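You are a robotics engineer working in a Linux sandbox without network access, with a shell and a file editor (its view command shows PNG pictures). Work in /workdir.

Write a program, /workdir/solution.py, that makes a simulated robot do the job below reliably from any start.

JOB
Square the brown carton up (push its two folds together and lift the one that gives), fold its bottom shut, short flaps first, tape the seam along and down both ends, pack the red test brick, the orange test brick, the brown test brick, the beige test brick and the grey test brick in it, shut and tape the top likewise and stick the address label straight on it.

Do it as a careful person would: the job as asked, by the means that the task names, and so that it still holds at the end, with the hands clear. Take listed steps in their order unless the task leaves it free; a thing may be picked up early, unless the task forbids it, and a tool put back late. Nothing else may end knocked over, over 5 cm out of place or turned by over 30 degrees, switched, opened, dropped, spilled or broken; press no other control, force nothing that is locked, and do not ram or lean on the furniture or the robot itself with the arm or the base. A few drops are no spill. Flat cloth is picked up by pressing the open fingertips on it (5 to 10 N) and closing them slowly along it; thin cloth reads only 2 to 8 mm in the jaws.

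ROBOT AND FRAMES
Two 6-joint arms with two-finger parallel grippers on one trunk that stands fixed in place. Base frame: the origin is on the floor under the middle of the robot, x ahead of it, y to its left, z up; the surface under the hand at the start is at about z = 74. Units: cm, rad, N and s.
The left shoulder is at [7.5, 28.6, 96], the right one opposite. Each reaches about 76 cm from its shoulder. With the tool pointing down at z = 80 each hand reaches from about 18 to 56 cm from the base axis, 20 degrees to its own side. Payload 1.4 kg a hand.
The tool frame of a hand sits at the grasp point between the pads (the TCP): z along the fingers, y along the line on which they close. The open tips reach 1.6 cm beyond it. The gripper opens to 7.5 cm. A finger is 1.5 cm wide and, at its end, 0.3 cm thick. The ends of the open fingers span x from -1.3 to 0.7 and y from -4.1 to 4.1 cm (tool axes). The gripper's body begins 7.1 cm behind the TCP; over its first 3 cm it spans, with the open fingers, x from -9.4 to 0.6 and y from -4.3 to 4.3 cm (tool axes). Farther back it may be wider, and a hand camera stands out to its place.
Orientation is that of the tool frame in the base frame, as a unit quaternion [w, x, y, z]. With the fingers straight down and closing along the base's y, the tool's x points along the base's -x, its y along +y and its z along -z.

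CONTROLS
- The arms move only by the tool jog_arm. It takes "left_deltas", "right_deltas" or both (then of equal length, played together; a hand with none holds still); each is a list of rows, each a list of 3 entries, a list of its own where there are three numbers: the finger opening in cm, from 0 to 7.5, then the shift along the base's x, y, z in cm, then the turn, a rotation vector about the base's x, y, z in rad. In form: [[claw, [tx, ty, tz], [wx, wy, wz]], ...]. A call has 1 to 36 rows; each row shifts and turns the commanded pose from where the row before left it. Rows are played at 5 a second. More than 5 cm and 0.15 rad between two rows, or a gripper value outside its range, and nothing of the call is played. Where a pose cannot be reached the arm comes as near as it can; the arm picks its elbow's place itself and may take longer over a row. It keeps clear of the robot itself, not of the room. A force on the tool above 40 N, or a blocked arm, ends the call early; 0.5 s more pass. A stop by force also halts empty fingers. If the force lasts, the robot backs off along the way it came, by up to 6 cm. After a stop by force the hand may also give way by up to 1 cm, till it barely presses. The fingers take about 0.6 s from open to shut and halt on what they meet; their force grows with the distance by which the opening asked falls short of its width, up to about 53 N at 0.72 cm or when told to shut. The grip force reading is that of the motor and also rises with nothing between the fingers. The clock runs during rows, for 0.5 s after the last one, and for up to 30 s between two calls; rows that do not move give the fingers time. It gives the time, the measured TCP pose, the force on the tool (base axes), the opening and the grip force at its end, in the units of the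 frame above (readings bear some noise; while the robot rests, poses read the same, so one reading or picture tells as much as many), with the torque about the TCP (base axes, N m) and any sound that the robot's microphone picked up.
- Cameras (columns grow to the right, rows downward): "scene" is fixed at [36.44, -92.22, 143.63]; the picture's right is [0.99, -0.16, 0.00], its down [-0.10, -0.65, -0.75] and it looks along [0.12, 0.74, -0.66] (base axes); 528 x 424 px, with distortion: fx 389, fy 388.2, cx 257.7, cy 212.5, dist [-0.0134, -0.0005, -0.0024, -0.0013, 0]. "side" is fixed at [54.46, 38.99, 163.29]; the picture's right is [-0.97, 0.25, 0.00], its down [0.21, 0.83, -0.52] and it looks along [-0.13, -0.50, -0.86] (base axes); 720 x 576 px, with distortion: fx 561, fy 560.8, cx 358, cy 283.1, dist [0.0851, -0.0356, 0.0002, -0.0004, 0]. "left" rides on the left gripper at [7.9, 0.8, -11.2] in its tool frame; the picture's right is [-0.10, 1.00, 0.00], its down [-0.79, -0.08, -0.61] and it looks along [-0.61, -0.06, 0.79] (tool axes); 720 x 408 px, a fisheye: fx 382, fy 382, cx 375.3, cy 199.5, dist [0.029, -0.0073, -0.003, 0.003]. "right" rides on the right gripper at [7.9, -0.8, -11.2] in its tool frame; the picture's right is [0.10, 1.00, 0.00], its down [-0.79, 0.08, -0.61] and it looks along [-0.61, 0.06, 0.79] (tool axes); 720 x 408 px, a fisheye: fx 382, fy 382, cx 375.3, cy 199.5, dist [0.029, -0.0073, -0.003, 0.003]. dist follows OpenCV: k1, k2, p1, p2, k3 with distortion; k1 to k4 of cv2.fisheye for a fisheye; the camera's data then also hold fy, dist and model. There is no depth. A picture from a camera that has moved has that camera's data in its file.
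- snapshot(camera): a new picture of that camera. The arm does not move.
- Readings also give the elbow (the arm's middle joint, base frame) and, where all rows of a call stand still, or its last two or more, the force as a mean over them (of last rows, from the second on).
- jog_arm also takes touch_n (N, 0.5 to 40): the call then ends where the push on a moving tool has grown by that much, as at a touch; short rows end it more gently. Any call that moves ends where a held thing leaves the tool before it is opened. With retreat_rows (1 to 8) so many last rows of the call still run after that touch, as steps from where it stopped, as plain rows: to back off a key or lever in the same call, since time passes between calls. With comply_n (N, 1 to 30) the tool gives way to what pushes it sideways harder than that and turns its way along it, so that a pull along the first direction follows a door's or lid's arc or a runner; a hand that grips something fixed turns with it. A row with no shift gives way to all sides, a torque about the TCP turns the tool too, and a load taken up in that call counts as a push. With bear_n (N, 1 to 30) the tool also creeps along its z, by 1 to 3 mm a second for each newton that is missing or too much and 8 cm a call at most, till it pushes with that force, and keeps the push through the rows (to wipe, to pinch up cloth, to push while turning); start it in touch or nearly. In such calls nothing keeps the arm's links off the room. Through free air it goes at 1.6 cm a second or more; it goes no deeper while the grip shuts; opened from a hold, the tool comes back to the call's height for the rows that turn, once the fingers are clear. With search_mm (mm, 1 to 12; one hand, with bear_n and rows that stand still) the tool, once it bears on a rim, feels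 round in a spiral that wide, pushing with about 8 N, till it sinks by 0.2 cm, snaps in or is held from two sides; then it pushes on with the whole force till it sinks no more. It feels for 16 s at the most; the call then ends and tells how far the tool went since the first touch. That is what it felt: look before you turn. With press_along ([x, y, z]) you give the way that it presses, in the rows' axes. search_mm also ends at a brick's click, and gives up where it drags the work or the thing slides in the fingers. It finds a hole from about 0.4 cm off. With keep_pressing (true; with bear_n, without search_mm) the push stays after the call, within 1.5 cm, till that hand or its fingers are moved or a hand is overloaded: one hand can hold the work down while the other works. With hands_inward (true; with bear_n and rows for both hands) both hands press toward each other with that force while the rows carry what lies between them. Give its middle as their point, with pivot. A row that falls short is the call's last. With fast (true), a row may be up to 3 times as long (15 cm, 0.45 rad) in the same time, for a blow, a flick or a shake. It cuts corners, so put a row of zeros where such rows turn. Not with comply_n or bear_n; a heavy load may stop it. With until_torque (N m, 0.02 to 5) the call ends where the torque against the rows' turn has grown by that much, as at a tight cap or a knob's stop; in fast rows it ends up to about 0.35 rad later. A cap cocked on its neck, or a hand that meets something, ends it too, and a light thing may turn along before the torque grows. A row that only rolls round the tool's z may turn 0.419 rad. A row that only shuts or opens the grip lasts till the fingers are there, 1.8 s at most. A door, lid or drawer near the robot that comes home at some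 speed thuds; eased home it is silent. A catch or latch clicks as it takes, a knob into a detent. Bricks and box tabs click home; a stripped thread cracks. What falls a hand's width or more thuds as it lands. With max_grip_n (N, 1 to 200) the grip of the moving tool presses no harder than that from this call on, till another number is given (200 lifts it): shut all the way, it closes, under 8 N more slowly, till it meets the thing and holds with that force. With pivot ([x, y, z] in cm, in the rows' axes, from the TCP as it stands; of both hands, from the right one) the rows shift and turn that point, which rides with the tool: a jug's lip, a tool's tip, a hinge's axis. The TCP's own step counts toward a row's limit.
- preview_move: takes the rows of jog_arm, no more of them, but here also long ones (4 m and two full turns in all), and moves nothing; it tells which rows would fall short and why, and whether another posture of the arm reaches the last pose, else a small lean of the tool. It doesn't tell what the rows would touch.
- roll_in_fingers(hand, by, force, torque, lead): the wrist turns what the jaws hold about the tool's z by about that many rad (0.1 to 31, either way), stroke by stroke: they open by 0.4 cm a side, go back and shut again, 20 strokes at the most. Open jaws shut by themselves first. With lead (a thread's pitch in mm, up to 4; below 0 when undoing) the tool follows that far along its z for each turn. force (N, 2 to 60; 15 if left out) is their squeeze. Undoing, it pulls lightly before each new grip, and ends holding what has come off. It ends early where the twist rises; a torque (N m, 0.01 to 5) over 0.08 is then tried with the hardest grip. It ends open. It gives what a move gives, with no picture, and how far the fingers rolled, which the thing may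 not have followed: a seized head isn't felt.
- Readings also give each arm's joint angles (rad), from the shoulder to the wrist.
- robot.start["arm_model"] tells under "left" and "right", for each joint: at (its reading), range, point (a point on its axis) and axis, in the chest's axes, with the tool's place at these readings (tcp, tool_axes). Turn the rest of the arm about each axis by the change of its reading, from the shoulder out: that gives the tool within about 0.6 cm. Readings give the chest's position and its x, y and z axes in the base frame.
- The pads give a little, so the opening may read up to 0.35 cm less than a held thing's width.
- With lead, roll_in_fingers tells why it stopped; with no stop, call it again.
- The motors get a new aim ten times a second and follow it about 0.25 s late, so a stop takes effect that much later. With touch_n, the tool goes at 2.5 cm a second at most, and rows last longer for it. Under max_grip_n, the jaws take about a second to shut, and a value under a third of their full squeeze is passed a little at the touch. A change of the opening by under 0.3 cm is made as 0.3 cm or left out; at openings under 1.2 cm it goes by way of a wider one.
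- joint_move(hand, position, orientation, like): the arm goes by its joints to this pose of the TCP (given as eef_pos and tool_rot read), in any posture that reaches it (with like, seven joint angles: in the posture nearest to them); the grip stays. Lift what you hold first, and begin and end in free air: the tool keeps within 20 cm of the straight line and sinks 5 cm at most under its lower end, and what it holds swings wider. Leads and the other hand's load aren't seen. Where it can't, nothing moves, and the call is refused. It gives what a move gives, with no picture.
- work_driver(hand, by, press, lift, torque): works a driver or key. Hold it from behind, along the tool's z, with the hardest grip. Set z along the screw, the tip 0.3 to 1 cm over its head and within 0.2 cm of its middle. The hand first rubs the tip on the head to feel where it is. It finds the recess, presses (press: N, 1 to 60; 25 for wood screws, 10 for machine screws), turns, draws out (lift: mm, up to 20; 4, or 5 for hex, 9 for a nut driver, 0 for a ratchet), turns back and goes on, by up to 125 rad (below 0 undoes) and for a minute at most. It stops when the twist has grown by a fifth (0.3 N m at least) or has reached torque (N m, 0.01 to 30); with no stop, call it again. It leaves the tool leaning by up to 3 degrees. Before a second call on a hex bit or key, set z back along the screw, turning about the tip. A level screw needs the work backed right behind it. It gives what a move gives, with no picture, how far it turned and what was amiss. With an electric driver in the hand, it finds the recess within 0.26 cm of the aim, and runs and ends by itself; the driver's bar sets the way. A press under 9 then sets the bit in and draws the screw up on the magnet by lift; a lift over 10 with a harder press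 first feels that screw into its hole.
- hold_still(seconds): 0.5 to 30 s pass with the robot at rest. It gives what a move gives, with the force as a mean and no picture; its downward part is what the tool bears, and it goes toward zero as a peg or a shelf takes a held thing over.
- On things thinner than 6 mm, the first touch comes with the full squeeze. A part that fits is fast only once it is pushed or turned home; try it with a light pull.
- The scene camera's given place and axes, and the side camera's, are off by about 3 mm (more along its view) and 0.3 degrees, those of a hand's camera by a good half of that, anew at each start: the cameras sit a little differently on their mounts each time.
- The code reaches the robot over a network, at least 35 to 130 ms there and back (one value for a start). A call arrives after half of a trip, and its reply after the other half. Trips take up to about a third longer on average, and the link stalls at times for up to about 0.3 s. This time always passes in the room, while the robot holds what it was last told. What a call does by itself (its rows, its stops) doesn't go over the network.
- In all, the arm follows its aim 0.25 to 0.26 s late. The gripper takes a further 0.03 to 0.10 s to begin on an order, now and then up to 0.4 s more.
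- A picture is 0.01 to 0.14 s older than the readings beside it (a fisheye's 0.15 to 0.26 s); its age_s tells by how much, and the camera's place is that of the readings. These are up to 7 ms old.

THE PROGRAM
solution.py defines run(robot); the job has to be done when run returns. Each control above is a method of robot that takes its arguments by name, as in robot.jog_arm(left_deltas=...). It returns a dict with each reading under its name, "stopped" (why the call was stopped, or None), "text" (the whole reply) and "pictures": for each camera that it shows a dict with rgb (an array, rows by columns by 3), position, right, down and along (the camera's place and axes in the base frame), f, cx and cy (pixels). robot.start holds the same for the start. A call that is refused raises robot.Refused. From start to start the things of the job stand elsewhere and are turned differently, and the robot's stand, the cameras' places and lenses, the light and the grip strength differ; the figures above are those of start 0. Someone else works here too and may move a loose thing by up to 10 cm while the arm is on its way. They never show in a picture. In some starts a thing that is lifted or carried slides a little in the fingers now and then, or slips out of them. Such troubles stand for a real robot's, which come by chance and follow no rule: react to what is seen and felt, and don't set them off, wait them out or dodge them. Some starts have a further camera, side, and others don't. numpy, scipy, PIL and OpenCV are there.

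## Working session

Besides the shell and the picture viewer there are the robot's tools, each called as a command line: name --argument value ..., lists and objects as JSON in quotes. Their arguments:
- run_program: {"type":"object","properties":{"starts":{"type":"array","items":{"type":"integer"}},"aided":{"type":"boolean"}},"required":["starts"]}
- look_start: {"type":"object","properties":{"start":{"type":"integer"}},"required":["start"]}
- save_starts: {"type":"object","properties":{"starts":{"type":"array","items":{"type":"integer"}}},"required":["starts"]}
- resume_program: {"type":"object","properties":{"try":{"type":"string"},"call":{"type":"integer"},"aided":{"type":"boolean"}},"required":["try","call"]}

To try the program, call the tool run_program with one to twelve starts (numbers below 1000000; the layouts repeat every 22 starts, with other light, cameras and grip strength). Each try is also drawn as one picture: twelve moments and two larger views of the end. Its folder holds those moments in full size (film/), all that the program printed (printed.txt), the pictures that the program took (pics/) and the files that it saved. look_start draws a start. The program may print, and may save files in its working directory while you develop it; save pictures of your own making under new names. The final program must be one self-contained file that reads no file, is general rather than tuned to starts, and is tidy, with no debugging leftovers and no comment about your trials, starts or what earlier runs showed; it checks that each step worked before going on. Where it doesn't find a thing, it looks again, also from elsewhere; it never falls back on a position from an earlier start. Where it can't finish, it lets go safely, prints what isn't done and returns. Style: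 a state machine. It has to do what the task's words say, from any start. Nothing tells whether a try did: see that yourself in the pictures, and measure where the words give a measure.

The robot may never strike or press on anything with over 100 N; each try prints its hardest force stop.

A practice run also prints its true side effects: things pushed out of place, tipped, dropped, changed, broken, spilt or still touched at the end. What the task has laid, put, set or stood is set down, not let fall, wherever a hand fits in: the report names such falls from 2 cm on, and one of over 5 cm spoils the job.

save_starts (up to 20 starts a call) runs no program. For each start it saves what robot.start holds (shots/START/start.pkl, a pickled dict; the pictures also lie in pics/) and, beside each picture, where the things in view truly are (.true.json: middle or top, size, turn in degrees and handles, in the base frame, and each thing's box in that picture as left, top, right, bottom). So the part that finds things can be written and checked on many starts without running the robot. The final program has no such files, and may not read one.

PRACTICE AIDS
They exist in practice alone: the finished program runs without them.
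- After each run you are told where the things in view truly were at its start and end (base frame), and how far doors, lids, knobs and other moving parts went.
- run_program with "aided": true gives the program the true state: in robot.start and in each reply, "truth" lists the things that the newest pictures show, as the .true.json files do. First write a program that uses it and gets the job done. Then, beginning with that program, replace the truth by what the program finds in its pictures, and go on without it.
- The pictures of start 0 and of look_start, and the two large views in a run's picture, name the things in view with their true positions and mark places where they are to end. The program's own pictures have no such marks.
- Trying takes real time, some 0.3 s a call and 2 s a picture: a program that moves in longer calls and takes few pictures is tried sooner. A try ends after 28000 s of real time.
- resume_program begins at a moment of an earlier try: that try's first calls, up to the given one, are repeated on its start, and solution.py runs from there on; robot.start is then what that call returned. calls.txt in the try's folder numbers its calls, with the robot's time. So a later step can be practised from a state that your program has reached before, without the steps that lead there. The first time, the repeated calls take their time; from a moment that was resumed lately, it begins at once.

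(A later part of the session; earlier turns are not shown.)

run_program --starts '[256,248,253,247]' --aided true

```text
start 256: the program ran to its end; ended at 1588 s after 710 calls; force stops 0; side effects: test brick was let fall 3 cm into its place; picture: runs/075_start256/film.png
truly, at the start (base frame, cm): brown carton middle [48.3, -12.7, 74.2], turned -76.0 degrees; test brick middle [46.6, 38.7, 75.6], turned 72.0 degrees; brown carton inside top [44.0, -13.7, 82.8], turned -76.0 degrees; test brick middle [42.3, 5.3, 75.6], turned -6.0 degrees; test brick middle [68.2, 26.3, 75.6], turned 84.0 degrees; test brick middle [45.5, 22.9, 75.6], turned 82.0 degrees; test brick middle [53.4, 10.3, 75.6], turned -85.0 degrees; address label middle [66.5, 10.8, 81.5], turned -120.0 degrees; brown carton left bottom flap middle [38.7, -11.4, 74.9], turned to 0.0 degrees (shut 90.0, open 0.0); brown carton front bottom flap middle [39.2, -14.9, 74.2], turned to 0.0 degrees (shut 90.0, open 0.0); brown carton left wall middle [47.5, -9.3, 74.9], turned to 2.0 degrees (shut 90.0, open 0.0); brown carton back bottom flap middle [43.1, -31.4, 75.2], turned to 0.0 degrees (shut 90.0, open 0.0); brown carton left top flap middle [56.2, -7.2, 74.9], turned to 0.0 degrees (shut 90.0, open 0.0); brown carton front top flap middle [57.4, -10.5, 74.2], turned to 0.0 degrees (shut 90.0, open 0.0); brown carton right bottom flap middle [44.3, -34.7, 74.5], turned to -0.0 degrees (shut 90.0, open 0.0); brown carton back wall middle [52.3, -29.2, 75.2], turned to 178.0 degrees (shut 90.0, open 0.0)
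truly, at the end (base frame, cm): brown carton middle [53.0, -21.3, 79.2], turned -57.0 degrees; test brick middle [54.3, -27.6, 76.3], turned -58.0 degrees; brown carton inside top [45.7, -26.0, 74.8], turned -57.0 degrees; test brick middle [49.8, -30.5, 76.3], turned -58.0 degrees; test brick middle [45.7, -32.6, 76.3], turned -58.0 degrees; test brick middle [47.1, -20.2, 76.3], turned 121.0 degrees; test brick middle [41.9, -23.8, 76.3], turned 121.0 degrees; address label middle [49.2, -23.7, 84.5], turned -148.0 degrees; brown carton back top flap middle [42.2, -28.6, 84.3], turned to 89.8 degrees (shut 90.0, open 0.0); brown carton back wall middle [38.5, -30.9, 79.2], turned to 91.1 degrees (shut 90.0, open 0.0); brown carton right top flap middle [50.0, -32.7, 83.9], turned to 90.0 degrees (shut 90.0, open 0.0); brown carton right wall middle [52.4, -36.3, 79.2], turned to 88.9 degrees (shut 90.0, open 0.0); red tape gun middle [54.2, -51.9, 76.9], turned 29.0 degrees; brown carton left top flap middle [41.5, -19.4, 83.9], turned to 90.0 degrees (shut 90.0, open 0.0); brown carton front top flap middle [49.3, -23.6, 84.3], turned to 90.2 degrees (shut 90.0, open 0.0); brown carton back bottom flap middle [42.2, -28.6, 74.2], turned to 90.0 degrees (shut 90.0, open 0.0)
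truly, parts that move: brown carton left bottom flap turns from 90 (shut) to 0 (open) degrees: 0 at the start, 0 to 154.7 on the way, 89.7 at the end; brown carton front bottom flap turns from 90 (shut) to 0 (open) degrees: 0 at the start, -4 to 90.4 on the way, 90 at the end; brown carton left wall turns from 90 (shut) to 0 (open) degrees: 2 at the start, 2 to 100.3 on the way, 88.9 at the end; brown carton back bottom flap turns from 90 (shut) to 0 (open) degrees: 0 at the start, -10.9 to 90.3 on the way, 90 at the end; brown carton left top flap turns from 90 (shut) to 0 (open) degrees: 0 at the start, 0 to 133.2 on the way, 90 at the end; brown carton front top flap turns from 90 (shut) to 0 (open) degrees: 0 at the start, -13.8 to 90.3 on the way, 90.2 at the end; brown carton right bottom flap turns from 90 (shut) to 0 (open) degrees: -0 at the start, -2.5 to 152.3 on the way, 89.7 at the end; brown carton back wall turns from 90 (shut) to 0 (open) degrees: 178 at the start, 45 to 178 on the way, 91.1 at the end

start 248: the program ran to its end; ended at 1752 s after 793 calls; force stops 0; side effects: none; picture: runs/075_start248/film.png
truly, at the start (base frame, cm): brown carton middle [52.3, -22.7, 74.2], turned -92.0 degrees; test brick middle [41.3, -2.2, 75.6], turned -140.0 degrees; brown carton inside top [47.9, -22.5, 82.8], turned -92.0 degrees; test brick middle [41.0, 9.8, 75.6], turned -5.0 degrees; test brick middle [53.4, -2.2, 75.6], turned -77.0 degrees; test brick middle [43.0, 22.2, 75.6], turned 148.0 degrees; test brick middle [60.3, 18.6, 75.6], turned 35.0 degrees; address label middle [68.9, -0.4, 81.5], turned -51.0 degrees; brown carton left bottom flap middle [43.5, -18.9, 74.9], turned to 0.0 degrees (shut 90.0, open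 0.0); brown carton front bottom flap middle [43.0, -22.4, 74.2], turned to 0.0 degrees (shut 90.0, open 0.0); brown carton left wall middle [52.4, -19.2, 74.9], turned to 2.0 degrees (shut 90.0, open 0.0); brown carton back bottom flap middle [42.4, -39.4, 75.2], turned to 0.0 degrees (shut 90.0, open 0.0); brown carton right bottom flap middle [42.7, -42.9, 74.5], turned to -0.0 degrees (shut 90.0, open 0.0); brown carton back wall middle [51.8, -39.6, 75.2], turned to 178.0 degrees (shut 90.0, open 0.0); brown carton left top flap middle [61.4, -19.4, 74.9], turned to 0.0 degrees (shut 90.0, open 0.0); brown carton front top flap middle [61.7, -22.9, 74.2], turned to 0.0 degrees (shut 90.0, open 0.0)
truly, at the end (base frame, cm): brown carton middle [52.2, -20.2, 79.2], turned -58.0 degrees; test brick middle [53.3, -26.2, 76.3], turned 122.0 degrees; brown carton inside top [44.8, -24.7, 74.8], turned -58.0 degrees; test brick middle [49.5, -28.9, 76.3], turned -63.0 degrees; test brick middle [44.9, -31.3, 76.3], turned -59.0 degrees; test brick middle [46.4, -18.6, 76.3], turned 119.0 degrees; test brick middle [41.0, -22.1, 76.3], turned 121.0 degrees; address label middle [47.6, -20.5, 84.5], turned -150.0 degrees; brown carton back top flap middle [41.3, -27.2, 84.3], turned to 89.9 degrees (shut 90.0, open 0.0); brown carton back wall middle [37.6, -29.5, 79.2], turned to 91.1 degrees (shut 90.0, open 0.0); brown carton right top flap middle [49.0, -31.6, 83.9], turned to 90.0 degrees (shut 90.0, open 0.0); brown carton right wall middle [51.3, -35.2, 79.2], turned to 88.9 degrees (shut 90.0, open 0.0); brown carton front top flap middle [48.6, -22.4, 84.3], turned to 90.2 degrees (shut 90.0, open 0.0); brown carton left top flap middle [40.9, -18.1, 83.9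], turned to 90.0 degrees (shut 90.0, open 0.0); brown carton back bottom flap middle [41.3, -27.2, 74.2], turned to 90.0 degrees (shut 90.0, open 0.0); brown carton right bottom flap middle [49.0, -31.6, 74.5], turned to 89.7 degrees (shut 90.0, open 0.0)
truly, parts that move: brown carton left bottom flap turns from 90 (shut) to 0 (open) degrees: 0 at the start, 0 to 153.3 on the way, 89.7 at the end; brown carton front bottom flap turns from 90 (shut) to 0 (open) degrees: 0 at the start, -4.4 to 90.4 on the way, 90 at the end; brown carton left wall turns from 90 (shut) to 0 (open) degrees: 2 at the start, 2 to 102.6 on the way, 88.9 at the end; brown carton back bottom flap turns from 90 (shut) to 0 (open) degrees: 0 at the start, -8.3 to 90.3 on the way, 90 at the end; brown carton right bottom flap turns from 90 (shut) to 0 (open) degrees: -0 at the start, -0.6 to 154.1 on the way, 89.7 at the end; brown carton back wall turns from 90 (shut) to 0 (open) degrees: 178 at the start, 45 to 178 on the way, 91.1 at the end; brown carton left top flap turns from 90 (shut) to 0 (open) degrees: 0 at the start, 0 to 133.3 on the way, 90 at the end; brown carton front top flap turns from 90 (shut) to 0 (open) degrees: 0 at the start, -14.4 to 90.3 on the way, 90.2 at the end

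start 253: the program ran to its end; ended at 819 s after 351 calls; force stops 0; side effects: briquette was dropped, not set down; test brick was let fall 7 cm into its place; picture: runs/075_start253/film.png
truly, at the start (base frame, cm): brown carton middle [47.4, -17.1, 74.2], turned -80.0 degrees; test brick middle [46.4, 7.7, 75.6], turned 102.0 degrees; brown carton inside top [43.0, -17.9, 82.8], turned -80.0 degrees; test brick middle [45.8, 18.8, 75.6], turned 178.0 degrees; test brick middle [55.9, 9.1, 75.6], turned 150.0 degrees; test brick middle [49.6, 29.9, 75.6], turned 28.0 degrees; test brick middle [68.9, 20.2, 75.6], turned 49.0 degrees; address label middle [70.9, 5.6, 81.5], turned -115.0 degrees; brown carton left bottom flap middle [37.9, -15.2, 74.9], turned to 0.0 degrees (shut 90.0, open 0.0); brown carton front bottom flap middle [38.1, -18.7, 74.2], turned to 0.0 degrees (shut 90.0, open 0.0); brown carton left wall middle [46.8, -13.7, 74.9], turned to 2.0 degrees (shut 90.0, open 0.0); brown carton left top flap middle [55.7, -12.2, 74.9], turned to 0.0 degrees (shut 90.0, open 0.0); brown carton front top flap middle [56.6, -15.6, 74.2], turned to 0.0 degrees (shut 90.0, open 0.0); brown carton back bottom flap middle [41.0, -35.4, 75.2], turned to 0.0 degrees (shut 90.0, open 0.0); brown carton back wall middle [50.2, -33.9, 75.2], turned to 178.0 degrees (shut 90.0, open 0.0); brown carton right bottom flap middle [41.9, -38.8, 74.5], turned to -0.0 degrees (shut 90.0, open 0.0)
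truly, at the end (base frame, cm): brown carton middle [51.3, -21.0, 79.2], turned -56.0 degrees; test brick middle [46.9, 5.6, 78.5], turned 87.0 degrees; brown carton inside top [44.1, -25.8, 74.8], turned -56.0 degrees; test brick middle [45.8, 18.8, 75.6], turned 178.0 degrees; test brick middle [55.9, 9.1, 75.6], turned 150.0 degrees; test brick middle [49.6, 29.9, 75.6], turned 28.0 degrees; test brick middle [68.9, 20.2, 75.6], turned 49.0 degrees; address label middle [70.9, 5.6, 81.5], turned -115.0 degrees; brown carton left top flap middle [37.6, -16.0, 88.2], turned to 1.2 degrees (shut 90.0, open 0.0); brown carton back top flap middle [37.3, -31.1, 88.6], turned to 0.7 degrees (shut 90.0, open 0.0); brown carton left wall middle [37.5, -15.9, 79.2], turned to 87.7 degrees (shut 90.0, open 0.0); brown carton front top flap middle [51.3, -21.0, 88.6], turned to -0.1 degrees (shut 90.0, open 0.0); brown carton right top flap middle [51.0, -36.2, 88.2], turned to -0.0 degrees (shut 90.0, open 0.0); brown carton back wall middle [37.2, -31.1, 79.2], turned to 92.3 degrees (shut 90.0, open 0.0); red tape gun middle [40.5, -63.9, 76.9], turned 30.0 degrees; brown carton left bottom flap middle [40.1, -19.4, 74.6], turned to 89.9 degrees (shut 90.0, open 0.0)
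truly, parts that move: brown carton left bottom flap turns from 90 (shut) to 0 (open) degrees: 0 at the start, 0 to 153.7 on the way, 89.9 at the end; brown carton front bottom flap turns from 90 (shut) to 0 (open) degrees: 0 at the start, -4.9 to 90.4 on the way, 90.2 at the end; brown carton left wall turns from 90 (shut) to 0 (open) degrees: 2 at the start, 2 to 101 on the way, 87.7 at the end; brown carton left top flap turns from 90 (shut) to 0 (open) degrees: 0 at the start, 0 to 3.3 on the way, 1.2 at the end; brown carton front top flap turns from 90 (shut) to 0 (open) degrees: 0 at the start, -17.3 to 3.5 on the way, -0.1 at the end; brown carton back bottom flap turns from 90 (shut) to 0 (open) degrees: 0 at the start, -8.9 to 90.3 on the way, 90.1 at the end; brown carton back wall turns from 90 (shut) to 0 (open) degrees: 178 at the start, 45 to 178 on the way, 92.3 at the end; brown carton right bottom flap turns from 90 (shut) to 0 (open) degrees: -0 at the start, -1.4 to 146.4 on the way, 89.9 at the end

start 247: the program ran to its end; ended at 1201 s after 536 calls; force stops 0; side effects: none; picture: runs/075_start247/film.png
truly, at the start (base frame, cm): brown carton middle [52.0, -26.5, 74.2], turned -90.0 degrees; test brick middle [41.5, 0.0, 75.6], turned 161.0 degrees; brown carton inside top [47.5, -26.5, 82.8], turned -90.0 degrees; test brick middle [62.4, 11.6, 75.6], turned 161.0 degrees; test brick middle [46.0, -10.4, 75.6], turned 5.0 degrees; test brick middle [50.2, 13.1, 75.6], turned 167.0 degrees; test brick middle [55.0, -6.0, 75.6], turned -97.0 degrees; address label middle [63.5, -2.0, 81.5], turned -90.0 degrees; brown carton left bottom flap middle [43.0, -23.0, 74.9], turned to 0.0 degrees (shut 90.0,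 open 0.0); brown carton front bottom flap middle [42.6, -26.5, 74.2], turned to 0.0 degrees (shut 90.0, open 0.0); brown carton left wall middle [52.0, -23.0, 74.9], turned to 2.0 degrees (shut 90.0, open 0.0); brown carton back bottom flap middle [42.6, -43.5, 75.2], turned to 0.0 degrees (shut 90.0, open 0.0); brown carton right bottom flap middle [43.0, -47.0, 74.5], turned to -0.0 degrees (shut 90.0, open 0.0); brown carton back wall middle [52.0, -43.5, 75.2], turned to 178.0 degrees (shut 90.0, open 0.0); brown carton left top flap middle [61.0, -23.0, 74.9], turned to 0.0 degrees (shut 90.0, open 0.0); brown carton front top flap middle [61.4, -26.5, 74.2], turned to 0.0 degrees (shut 90.0, open 0.0)
truly, at the end (base frame, cm): brown carton middle [42.7, -15.7, 79.2], turned -1.0 degrees; test brick middle [48.6, -18.2, 76.3], turned 179.0 degrees; brown carton inside top [42.5, -24.4, 74.8], turned -1.0 degrees; test brick middle [48.9, -22.4, 76.3], turned 179.0 degrees; test brick middle [38.4, -17.9, 76.3], turned -1.0 degrees; test brick middle [48.4, -26.6, 76.4], turned 179.0 degrees; test brick middle [43.3, -17.5, 80.0], turned 179.0 degrees; address label middle [63.5, -2.0, 81.5], turned -90.0 degrees; brown carton front top flap middle [42.8, -14.5, 88.5], turned to -15.7 degrees (shut 90.0, open 0.0); red tape gun middle [41.2, -62.2, 76.9], turned 29.0 degrees; brown carton back top flap middle [42.9, -30.5, 87.9], turned to 36.4 degrees (shut 90.0, open 0.0); label feeder middle [66.1, -2.0, 77.7], turned -90.0 degrees; brown carton left top flap middle [30.5, -24.1, 88.3], turned to -1.6 degrees (shut 90.0, open 0.0); brown carton right top flap middle [55.1, -24.7, 88.3], turned to -1.4 degrees (shut 90.0, open 0.0); brown carton back wall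 middle [42.8, -33.1, 79.3], turned to 91.7 degrees (shut 90.0, open 0.0); brown carton front bottom flap middle [42.6, -20.1, 74.2], turned to 89.9 degrees (shut 90.0, open 0.0)
truly, parts that move: brown carton left bottom flap turns from 90 (shut) to 0 (open) degrees: 0 at the start, 0 to 150.1 on the way, 89.7 at the end; brown carton front bottom flap turns from 90 (shut) to 0 (open) degrees: 0 at the start, -4.3 to 90.3 on the way, 89.9 at the end; brown carton left wall turns from 90 (shut) to 0 (open) degrees: 2 at the start, 2 to 102.3 on the way, 88.3 at the end; brown carton back bottom flap turns from 90 (shut) to 0 (open) degrees: 0 at the start, -18.6 to 90.3 on the way, 89.7 at the end; brown carton right bottom flap turns from 90 (shut) to 0 (open) degrees: -0 at the start, -0.8 to 143.7 on the way, 89.7 at the end; brown carton back wall turns from 90 (shut) to 0 (open) degrees: 178 at the start, 45 to 178 on the way, 91.7 at the end; brown carton left top flap turns from 90 (shut) to 0 (open) degrees: 0 at the start, -7.4 to 2.8 on the way, -1.6 at the end; brown carton front top flap turns from 90 (shut) to 0 (open) degrees: 0 at the start, -26.6 to 4.2 on the way, -15.7 at the end
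```

```bash
cd /workdir; cat > dev/st <<'EOF'
#!/bin/bash
for r in "$@"; do echo "--- $r"; grep -v "^#\|^   " runs/$r/log.txt | sed -E 's/ from #([0-9]+) real [0-9]+/#\1/; s/^== //; s/ t[0-9]+#/#/' | tr '\n' ';' | sed 's/the //g'; grep "^== " runs/$r/log.txt | tail -2 | head -1; done
EOF
chmod +x dev/st; dev/st 075_start256 075_start248 075_start253 075_start247
```

```text
--- 075_start256
survey#0;clear_gun#20;slide_carton#32;open_carton#41;square#56;stand_up#73;stage_gun#90;crease_flaps#90;short_flaps#105;long_flaps#134;shut_flaps#150;shut_flaps: carton has strayed from work place;shift_carton#157;shut_flaps#170;tape#189;stow_gun#240;check_tape#247;lay_over#257;stand_upright#270;pack#286;set_brick#293;pack#300;put_brick#308;pack#319;pack: orange brick has been moved;pack#327;pack: orange brick has been moved;pack#331;put_brick#337;pack#348;set_brick#356;pack#362;put_brick#369;pack#382;set_brick#390;pack#395;put_brick#402;pack#413;set_brick#420;pack#427;pack: right arm did not get through;pack#429;put_brick#436;pack#447;short_flaps#447;long_flaps#469;shut_flaps#493;tape#512;tape: taping was stopped;seek_carton#538;tape#557;shut_flaps#557;tape#576;stow_gun#629;check_tape#637;fetch_label#647;stick_label#660;rub_label#678;return_gun#696;END done #708;The carton is packed, taped and labelled.;== return_gun t1556 from #696 real 2919
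--- 075_start248
survey#0;clear_gun#20;slide_carton#31;slide_carton: carton did not slide to its place;slide_carton#39;open_carton#46;square#62;stand_up#78;stage_gun#96;crease_flaps#110;short_flaps#126;long_flaps#153;shut_flaps#169;shut_flaps: carton has strayed from work place;shift_carton#175;shut_flaps#188;tape#207;tape: taping was stopped;seek_carton#226;tape#241;shut_flaps#241;tape#258;tape: carton slid away under roller;seek_carton#306;tape#321;shut_flaps#321;tape#340;stow_gun#388;check_tape#395;lay_over#405;stand_upright#418;pack#435;put_brick#441;pack#453;put_brick#460;pack#471;pack: right arm did not get through;pack#476;set_brick#482;pack#488;put_brick#497;pack#508;set_brick#516;pack#523;put_brick#530;pack#541;pack: grey brick has been moved;pack#545;set_brick#552;pack#558;pack: right arm did not get through;pack#565;put_brick#573;pack#585;short_flaps#585;long_flaps#607;shut_flaps#632;shut_flaps: carton has strayed from work place;shift_carton#638;shut_flaps#651;tape#668;stow_gun#715;check_tape#723;fetch_label#733;stick_label#743;rub_label#761;return_gun#779;END done #791;The carton is packed, taped and labelled.;== return_gun t1724 from #779 real 3239
--- 075_start253
survey#0;clear_gun#20;slide_carton#34;open_carton#34;square#49;stand_up#66;stage_gun#83;crease_flaps#83;short_flaps#105;long_flaps#127;shut_flaps#144;tape#163;stow_gun#210;check_tape#218;lay_over#228;stand_upright#240;pack#256;put_brick#264;put_brick: right arm did not get through;put_brick#266;put_brick: brick is not in hand;seek_bricks#267;seek_bricks: red brick was not found;seek_bricks#279;seek_bricks: red brick was not found;seek_bricks#291;seek_bricks: red brick was not found;seek_bricks#303;seek_bricks: red brick was not found;seek_bricks#315;seek_bricks: red brick was not found;seek_bricks#327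;seek_bricks: red brick was not found;seek_bricks#339;seek_bricks: red brick was not found;END seek_bricks #351;Gave up at seek_bricks. Not done: packing red brick, packing orange brick, packing brown brick, packing beige brick, packing grey brick, shutting and taping top, sticking label on, putting tape gun back.;== seek_bricks t790 from #339 real 1442
--- 075_start247
survey#0;clear_gun#20;slide_carton#31;open_carton#39;square#55;stand_up#71;stage_gun#88;crease_flaps#102;short_flaps#117;long_flaps#140;shut_flaps#157;shut_flaps: carton has strayed from work place;shift_carton#163;shut_flaps#176;tape#197;stow_gun#245;check_tape#252;lay_over#262;stand_upright#275;pack#291;put_brick#299;pack#310;set_brick#316;pack#323;put_brick#331;pack#342;put_brick#349;pack#360;set_brick#368;pack#374;put_brick#381;pack#392;pack: brick is not in hand;seek_bricks#405;pack#418;set_brick#424;set_brick: right arm did not get through;set_brick#428;pack#435;pack: grey brick was not where it had been;seek_bricks#447;seek_bricks: grey brick was not found;seek_bricks#461;seek_bricks: grey brick was not found;seek_bricks#477;seek_bricks: grey brick was not found;seek_bricks#494;seek_bricks: grey brick was not found;seek_bricks#508;seek_bricks: grey brick was not found;seek_bricks#522;seek_bricks: grey brick was not found;END seek_bricks #536;Gave up at seek_bricks. Not done: packing grey brick, shutting and taping top, sticking label on, putting tape gun back.;== seek_bricks t1165 from #522 real 2056
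```

View /workdir/runs/075_start256/film.png

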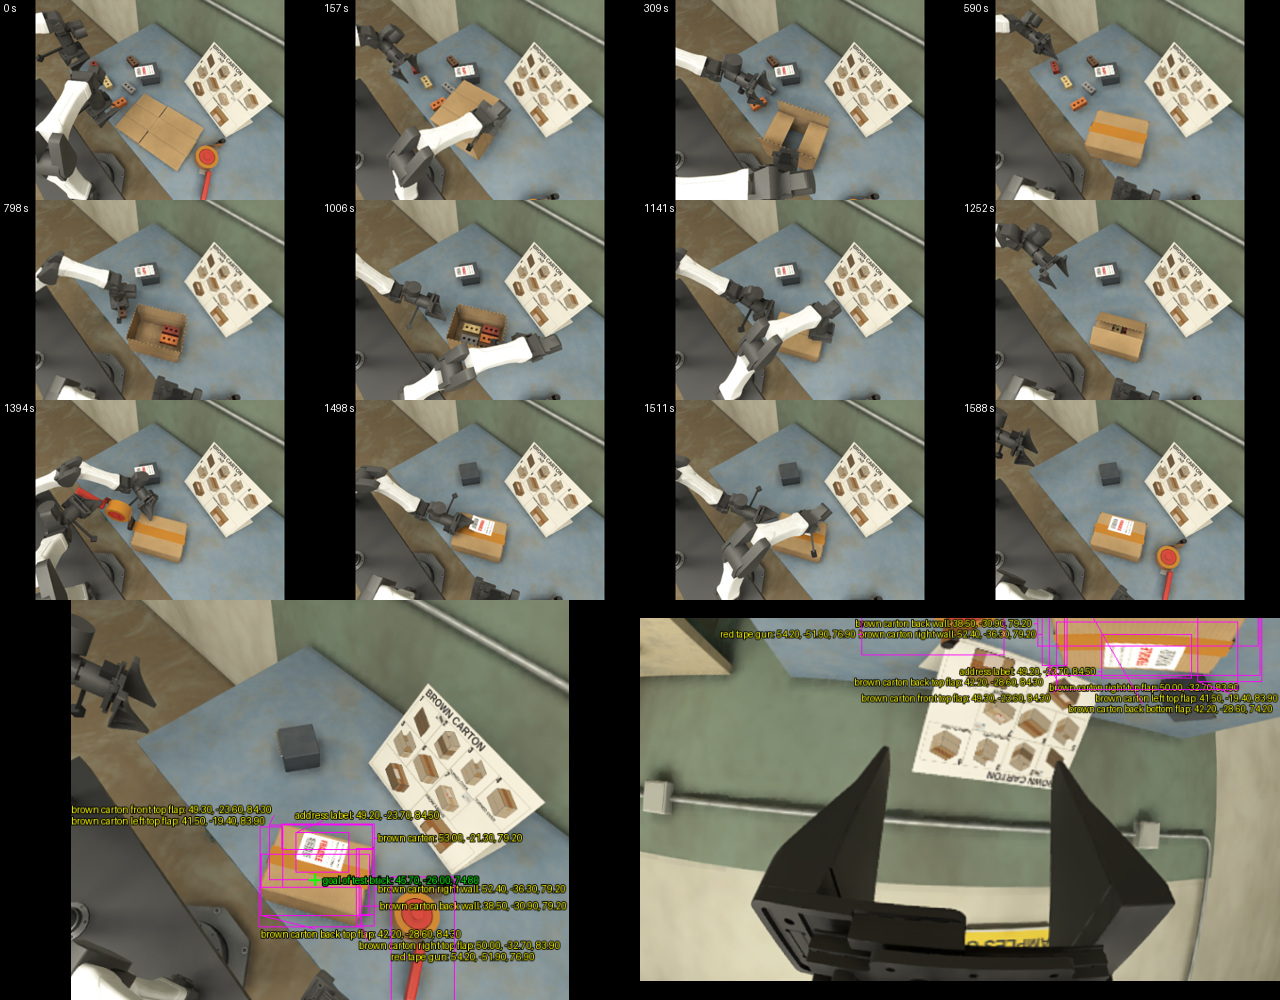

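```bash
cd /workdir; ls runs | tail -8; wc -l src/*; cat src/z_job.py
```

```text
074_start225
074_start231
074_start234
074_start238
075_start247
075_start248
075_start253
075_start256
   203 src/a_base.py
   159 src/b_rig.py
    65 src/c_clear.py
   163 src/c_shapes.py
   337 src/d_eyes.py
   144 src/e_job.py
    79 src/f_gun.py
   218 src/g_square.py
   271 src/h_flaps.py
   195 src/i_tape.py
   212 src/j_pack.py
   130 src/k_label.py
   140 src/z_job.py
  2316 total


class Job(Labelling):
    """The state machine. A state that works out leads to the one that it returns, or else to the next in NEXT."""

    NEXT = {"survey": "clear_gun", "clear_gun": "slide_carton", "slide_carton": "open_carton", "open_carton": "square",
            "square": "stand_up", "stand_up": "stage_gun", "stage_gun": "crease_flaps", "crease_flaps": "short_flaps",
            "short_flaps": "long_flaps", "long_flaps": "shut_flaps", "shut_flaps": "tape", "tape": "stow_gun",
            "stow_gun": "check_tape", "lay_over": "stand_upright", "stand_upright": "pack", "set_brick": "pack",
            "put_brick": "pack", "fetch_label": "stick_label", "stick_label": "rub_label", "rub_label": "return_gun",
            "return_gun": "done"}
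    MOST_FAILURES = 7

    def back_off(self):
        """Takes the load off the hands and draws empty ones back from whatever they are at."""
        rig = self.rig
        for hand in HANDS:
            pose = rig.pose(hand)
            if self.loads[hand] or (self.holding and hand == "left"):
                continue
            if rig.aim[hand].gap(pose)[0] > 1.5 or clearance(self.balls(hand, pose), self.surroundings()) < 2:
                rig.move(**{hand: pose}, speed=2, claws={hand: max(rig.claw[hand], 2.5)})
                rig.move(**{hand: (pose * Pose(-4 * Z)).shifted(3 * Z)}, speed=1.5)

    def look_round(self, **views):
        """Pictures from all cameras, with the hands named a little farther from their poses at each new attempt."""
        for hand, pose in views.items():
            self.travel(hand, pose.shifted(vec(-2, 0, 1.5) * (self.tries % 4)), None if self.loads[hand] else OPEN)
        self.rig.wait(0.5)
        return self.eyes.shoot(*self.eyes.errors)

    def seek_gun(self):
        """Looks for the gun all over its side of the table, then goes back to the step that needed it."""
        found = self.find_gun(self.look_round(right=VIEWS[0][1].shifted(vec(3, -4, 2))), 180)
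        if not found:
            raise Setback("the tape gun was not found")
        self.gun = found
        return self.broken_off

    def seek_bricks(self):
        """Looks for the bricks that are not yet packed on the table, and for those that are not there in the carton."""
        shots = self.look_round(left=VIEWS[self.tries % 2][0], right=Pose((40, -22, 104), plumb(25, 10)))
        shots += self.look_round(left=VIEWS[2][0], right=VIEW_CARTON["right"])
        self.bricks = {}
        self.find_bricks(shots)
        for colour in set(BRICK_COLOURS) - {*self.bricks, *self.packed}:
            fallen = Thing(partial(brick_shape, colour), (*self.carton.numbers[:2], 0))
            if not self.eyes.best([fallen], shots, 9, 90, 1.0, self.carton.parts()).sure(20, 0.4):
                raise Setback(f"the {colour} brick was not found")
            self.packed[colour] = self.packing_grips()[0][-1]
        return "pack"

    def seek_label(self):
        """Looks for the label on its feeder, and else on the carton."""
        shots = self.look_round(left=VIEW_CARTON["left"].shifted(12 * Y), right=VIEW_CARTON["right"])
        found = self.find_label(shots)
        if found:
            self.label = found
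            return "fetch_label"
        if self.eyes.best([Thing(stuck_label, self.carton.numbers[:3] + (0, 0, 90))], shots, 10, 30).sure(40):
            return "return_gun"
        raise Setback("the label was not found")

    def seek_carton(self):
        """Finds where the carton is and which way up, and picks the step that goes on from there."""
        was, here = self.broken_off, self.carton.numbers[:3]
        self.holding = False
        self.back_off()
        self.stow_gun()
        shots = self.look_round(**VIEW_CARTON)
        if was in ("slide_carton", "open_carton", "square", "stand_up"):
            guesses = {state: Thing(tube_shape, (*here, angle), (20,), hinges=[3])
                       for state, angle in (("slide_carton", 2), ("square", 40), ("stand_up", 85))}
            guesses.update({"stage_gun": standing(False, here, SPREAD)} if was == "stand_up" else {})
        elif was in ("lay_over", "stand_upright"):
            guesses = {"lay_over": standing(False, here, SHUT), "stand_upright": Thing(lying_shape, (*here, 90), (1,)),
                       "pack": standing(True, here, SPREAD)}
        else:
            guesses = {was: standing(self.upright, here, self.carton.numbers[4:])}
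        found = [state for state, thing in guesses.items() if self.eyes.refind(thing, shots, 100, wide=15)]
        if not found:
            raise Setback("the carton was not found")
        state = max(found, key=lambda state: guesses[state].matched ** 2 / guesses[state].seen)
        self.carton, self.upright = guesses[state], self.upright or state == "pack"
        if self.carton.shape is tube_shape:
            angle = self.carton.numbers[3]
            return "slide_carton" if angle < 8 else "square" if angle < 74 else "stand_up"
        return state

    def work(self, state="survey"):
        """Runs the states till the job is done or one of them has failed too often. Gives the last state."""
        while state != "done":
            step = state, self.seams, len(self.packed)
            self.tries = self.failures[step]
            if self.tries == self.MOST_FAILURES:
                break
            self.visits[state] += 1
            self.note("== %s t%.0f" % (state, self.rig.last["time"]), plain=True)
            try:
                state = getattr(self, state)() or self.NEXT[state]
            except Setback as setback:
                print(f"{state}: {setback}")
                self.failures[step] += 1
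                if not state.startswith(("seek", "shift")):
                    self.broken_off = state
                state = setback.state or state
                with suppress(Setback):
                    self.back_off()
            if self.note("next", state=state): return state
        return state

    def leave(self):
        """Sets down what the hands still hold and takes them clear of everything."""
        self.holding = False
        with suppress(Setback):
            self.back_off()
        with suppress(Setback):
            self.stow_gun()
        for hand in HANDS:
            with suppress(Setback):
                if self.loads[hand] and self.rig.width(hand) > 2.8:
                    self.errand = self.errand[0], hand, self.bricks[self.errand[0]].numbers
                    self.set_brick()
                self.travel(hand, REST[hand], None if self.loads[hand] else OPEN)

    def report(self, state):
        steps = {"squaring the carton up": self.visits["stage_gun"], "shutting and taping the bottom": self.seams > 0,
                 **{f"packing the {colour} brick": colour in self.packed for colour in BRICK_COLOURS},
                 "shutting and taping the top": self.seams > 1, "sticking the label on": self.visits["return_gun"],
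                 "putting the tape gun back": state == "done" or self.gun_home is None}
        left = [step for step, done in steps.items() if not done]
        print(f"Gave up at {state}. Not done: {', '.join(left)}." if left else "The carton is packed, taped and labelled.")


def run(robot):
    job = Job(robot)
    state = job.work()
    if state != "survey":
        job.leave()
    job.report(state)
```

```bash
cd /workdir; cat src/j_pack.py
```

```text
def lying_shape(numbers):
    """The carton on its side, with its bottom taped and its open top towards the robot."""
    return carton(on_table(numbers) * LYING, SPREAD, SHUT, numbers[3])


def brick_at(numbers):
    return on_table(numbers, BRICK[2] / 2)


def brick_grip(side, lean, offset, skew=0.0, tilt=0.0):
    """The tool in a brick's frame: the camera towards one end (side), the fingers leaning that way and set off along it.

    skew and tilt turn the jaws out of line with the brick, which comes into line as they close."""
    return level((0, 0, 0), 90 - 90 * side) * tip(turn(Z, skew) @ turn(X, tilt) @ turn(Y, -lean) @ frame(-Z, X), (offset, 0, -0.3))


def held_brick(colour, pose, numbers):
    return brick(pose * nudge(numbers), colour)


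HOVER = 6.5
WATCH = Pose((32, 44, 104), heading(-35, 30))  # where the left hand waits while the right one packs
# The bricks lie in one layer, in two rows. A row has its place along the seam and the lean and offset of the grip that
# fits in there. Each of its slots has a place across the seam, the place that the brick is pushed to, and the hand's tilt.
ROWS = ((-6.0, (-18, 2.0), ((5.1, 5.1, 22), (-0.4, 1.2, 4), (-4.3, -4.3, -9))),
        (4.2, (4, -2.4), ((4.0, 4.0, 22), (-2.4, -2.4, 0))))


class Packing(Taping):
    """Turning the carton upright and putting the bricks in it."""

    def lay_over(self):
        """The fingertips squeeze the end walls near an upper corner; lifted there, the carton swings on to its side."""
        rig, y = self.rig, self.work_place[1]
        self.check_place()
        self.squeeze_ends(lambda *push: at_end_walls(self.box * Pose((-6.5, 0, -5)), (-115, 20), (20, 22), *push))
        lifted = (at_end_walls(level((38.5, y - 2, TABLE + 15), 8), (-100, 18), (35, 26)),
                  at_end_walls(level((40, y - 2, TABLE + 22), 6), (-90, 18), (34, 35)))
        rig.move(**in_step(*lifted), speed=1, spin=3, rest=2)
        self.note("lifted", ["scene"])
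        end = partial(at_end_walls, level((46, y - 1, TABLE + WIDTH - 2.4), 6), (-90, 18), (40, 28))
        rig.move(**in_step(at_end_walls(level((43.5, y - 1.5, TABLE + 21.5), 6), (-90, 18), (34, 35)), end()), speed=0.7, spin=3, rest=2)
        self.note("lowered", ["scene"])
        rig.move(**in_step(end(0), end(0, 3)), speed=1, spin=3, rest=2)
        self.carton = Thing(lying_shape, (46, y - 1, 6, 90), (1,))
        self.travel("left", VIEW_CARTON["left"], OPEN)
        if not self.look(self.carton, "left", "scene", count=60):
            raise Setback("the carton does not lie on its side", "seek_carton")

    def stand_upright(self):
        self.tip_up(WALL / 2 + BOARD, 5)
        self.carton, self.upright = standing(True, self.work_place, SPREAD), True
        self.inspect()

    def comfort(self, hand, pose, blocks):
        """1 where a hand has reach and room to spare for a brick, and below 0 where it has not enough."""
        margin = ARMS[hand].margin(pose, pose.shifted(HOVER * Z))
        if margin < 4:
            return margin / 8 - 1
        balls = arm_balls(hand, pose, 6.5)
        return min(margin / 8, ease(hand, pose) / 8, clearance(balls, blocks) / 1.2, clearance(balls[balls[:, 3] > 0.7], ROOM) / 1.2, 1)

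    def choose(self, place, blocks, ways):
        """Of the ways to take a brick (cost, hand, grip's numbers, ...), the best one and its merit."""
        best = (-np.inf, None)
        for cost, hand, grip, *rest in sorted(ways, key=lambda way: way[0]):
            if 1 - cost <= best[0]:
                break
            merit = self.comfort(hand, brick_at(place) * brick_grip(*grip), blocks) - cost
            best = max(best, (merit, (hand, grip, *rest)), key=lambda way: way[0])
        return best

    def packing_grips(self):
        """The ways in which the right hand can take a brick so that it goes into a row that is not yet full."""
        return [(abs(skew) / 60 + abs(more) / 30, "right", (side, lean + more, offset, skew), row)
                for row, (_, (lean, offset), slots) in enumerate(ROWS) if list(self.packed.values()).count(row) < len(slots)
                for side in (1, -1) for skew in (0, 12, -12) for more in (0, 6, -6)]

    def scoop(self, hand, pose):
        """With tilted jaws, the lower fingertip slides up to the brick on the table, so that the upper one gets well behind it."""
        rise = pose.R[2, 1]
        across = unit(pose.R[:, 1] * (rise, rise, 0))
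        low = ARMS[hand].lean(pose.shifted((2.5 * abs(rise) - 1.3) * Z), -2 * Z)
        self.rig.move(**{hand: [pose.shifted(height * Z - 0.6 * across) for height in (3.5, 1.3)]}, speed=1.2, rest=0)
        self.rig.move(**{hand: [low.shifted(-0.6 * across), low.shifted(1.0 * across)]}, speed=0.4, rest=2)

    def pick_brick(self, colour, hand, grip):
        rig, thing = self.rig, self.bricks[colour]
        claw = min(OPEN, 6.5 + np.abs(grip[3:]).sum() / 16)
        before = brick_at(thing.numbers)
        self.travel(hand, (before * brick_grip(*grip)).shifted(HOVER * Z), claw)
        rig.settle(**{hand: (before * brick_grip(*grip)).shifted(HOVER * Z)})
        rest = [other for other in self.bricks.values() if other is not thing]
        found = self.look(thing, hand, wide=18, others=self.carton.parts() + [part for other in rest for part in other.parts()])
        if not found or any(np.linalg.norm(other.numbers[:2] - thing.numbers[:2]) < 3.5 for other in rest):
            raise Setback(f"the {colour} brick was not where it had been", "seek_bricks")
        if np.greater(before.gap(brick_at(thing.numbers)), (2, 12)).any():
            raise Setback(f"the {colour} brick has been moved")
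        pose = brick_at(thing.numbers) * brick_grip(*grip)
        if abs(pose.R[2, 1]) < 0.2:
            rig.move(**{hand: [pose.shifted(3.5 * Z), pose]}, speed=1.2, rest=2)
        else:
            self.scoop(hand, pose)
        rig.grip(hand, 0)
        self.loads[hand], self.brick_grip = brick(brick_grip(*grip[:3]).inv(), colour), grip[:3]
        if rig.width(hand) > 2.8:
            rig.move(**{hand: pose.shifted(4.5 * Z)}, speed=1.5)
        self.note("picked %s w%.2f" % (colour, rig.width(hand)))
        self.check_brick(hand)

    def check_brick(self, hand):
        if not 2.8 < self.rig.width(hand) < 5.2 or "left the tool" in self.rig.last["text"]:
            self.rig.grip(hand, 6.5)
            self.loads[hand] = []
            raise Setback("the brick is not in the hand", "seek_bricks")

    def pass_brick(self, colour, blocks):
        """Picks a brick up, to be set down where the right hand can take it for packing."""
        thing = self.bricks[colour]
        ways = [(abs(lean) / 150 + abs(offset) / 20 + abs(skew) / 60 + abs(tilt) / 45 + self.tries % 3 * (side == 1) / 10, hand, (side, lean, offset, skew, tilt))
                for hand in HANDS for side in (1, -1) for lean in (0, 15, -15, 30, -30, -45) for offset in (0, 2.2, -2.2)
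                for skew in (0, 14, -14, 28, -28) for tilt in (0, 8, -8, 16, -16, 24, -24)]
        merit, (hand, grip) = self.choose(thing.numbers, blocks, ways)
        best = (-np.inf, None)
        for x, y in sorted(itertools.product(range(35, 54, 3), range(-9, 16, 3)), key=lambda p: math.hypot(p[0] - 40, p[1] - 1)):
            for yaw in sorted(range(0, 360, 20), key=lambda a: abs(wrap(a - thing.numbers[2]))):
                points = body_points(brick_shape(colour, (x, y, yaw))[:1])
                worth = min(points[:, 0].min() - 32.5, self.comfort(hand, brick_at((x, y, yaw)) * brick_grip(*grip[:3]), blocks))
                if worth > best[0]:
                    worth = min(worth, clearance(points, blocks) / 2.5, self.choose((x, y, yaw), blocks, self.packing_grips())[0])
                    best = max(best, (worth, vec(x, y, yaw)), key=lambda spot: spot[0])
            if best[0] > 0.9:
                break
        self.note("pass %s %s %s %.2f to %s %.2f" % (colour, hand, grip, merit, best[1], best[0]))
        self.pick_brick(colour, hand, grip)
        self.errand = colour, hand, best[1]

    def set_brick(self):
        """Sets the brick that is being passed down on the table."""
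        rig, (colour, hand, place) = self.rig, self.errand
        pose = brick_at(place) * brick_grip(*self.brick_grip)
        self.check_brick(hand)
        self.travel(hand, pose.shifted(4.5 * Z))
        self.check_brick(hand)
        rig.settle(**{hand: pose.shifted(4.5 * Z)})
        rig.move(**{hand: pose.shifted(1.2 * Z)}, speed=1.2, rest=0)
        rig.move(**{hand: pose.shifted(-0.3 * Z)}, speed=0.4, rest=2)
        rig.grip(hand, 6.5)
        self.loads[hand], self.bricks[colour].numbers = [], place.copy()
        self.visits[colour] += 1
        rig.move(**{hand: pose.shifted(HOVER * Z)}, speed=2)

    def put_brick(self):
        """Lowers the brick in the right hand between the open flaps and sets it on the carton's floor."""
        rig, (colour, row) = self.rig, self.errand
        along, (lean, offset), slots = ROWS[row]
        across, pushed, tilt = slots[list(self.packed.values()).count(row)]
        grip = brick_grip(1, lean, offset)

        def lying(across, along, height, tilt):
            edge = BRICK[1] / 2 * abs(math.sin(math.radians(tilt)))
            return self.box * Pose((across, along, BOARD - WALL + BRICK[2] / 2 + height + 0.85 * edge), turn(Y, -tilt) @ turn(Z, 90))

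        def way_in():
            return [lying(1, along / 3, 20.5, 22) * grip, lying(across / 3, along * 0.6, 12, 6 + tilt / 3) * grip,
                    lying(across * 0.8, along * 0.9, 7, tilt) * grip, lying(across, along, 4, tilt) * grip]

        for _ in range(3):
            before = self.box
            self.check_brick("right")
            self.travel("right", way_in()[0])
            self.check_brick("right")
            rig.settle(right=way_in()[0])
            held = Thing(partial(held_brick, colour, rig.pose("right") * grip.inv()), np.zeros(6), (1, 0.2, 0.7, 3, 8, 3))
            shots = self.eyes.shoot("right", "scene")
            self.eyes.fit([held], shots[:1], (1.5, 1.0, 0.6, 0.3))
            if self.eyes.refind(self.carton, shots, 60, held.parts(), unfold=False) and np.less(before.gap(self.box), (2, 7)).all():
                break
        else:
            raise Setback("the carton was not where it had been", "seek_carton")
        self.note("held %s %d/%d" % (held.numbers, held.matched, held.seen))
        along -= np.clip(held.numbers[0], -1.2, 1.2) / 2 if held.sure(20) else 0
        rig.move(right=way_in()[1:], speed=2, spin=4, rest=0)
        self.check_brick("right")
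        rig.move(right=[lying(across, along, 1, tilt) * grip], speed=1, rest=0)
        rig.move(right=[lying(place, along, 0, tilt) * grip for place in (across, pushed)], speed=0.4, rest=2)
        self.note("down %s" % (self.box.inv() * rig.pose("right") * grip.inv()).p.round(1), ["right"])
        rig.grip("right", 5.3)
        self.loads["right"], self.packed[colour] = [], row
        del self.bricks[colour]
        rig.move(right=rig.aim["right"] * Pose(-3 * Z), speed=1, rest=0)
        rig.move(right=way_in()[-2::-1], speed=2.5)

    def pack(self):
        """Picks up the next brick, for the carton or for a place from which it can be packed."""
        colour = next((colour for colour in BRICK_COLOURS if colour not in self.packed), None)
        if colour is None:
            return "short_flaps"
        self.check_place()
        blocks = self.obstacles(colour) + blocks_of(self.carton.parts())
        merit, (_, grip, row) = self.choose(self.bricks[colour].numbers, blocks, self.packing_grips())
        if merit < 0.55 - 0.25 * self.visits[colour]:
            self.travel("right", VIEW_CARTON["right"], OPEN)
            self.pass_brick(colour, blocks)
            return "set_brick"
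        self.note("pack %s %s row %d %.2f" % (colour, grip, row, merit))
        self.travel("left", WATCH, OPEN)
        self.pick_brick(colour, "right", grip)
        self.errand = colour, row
        return "put_brick"
```

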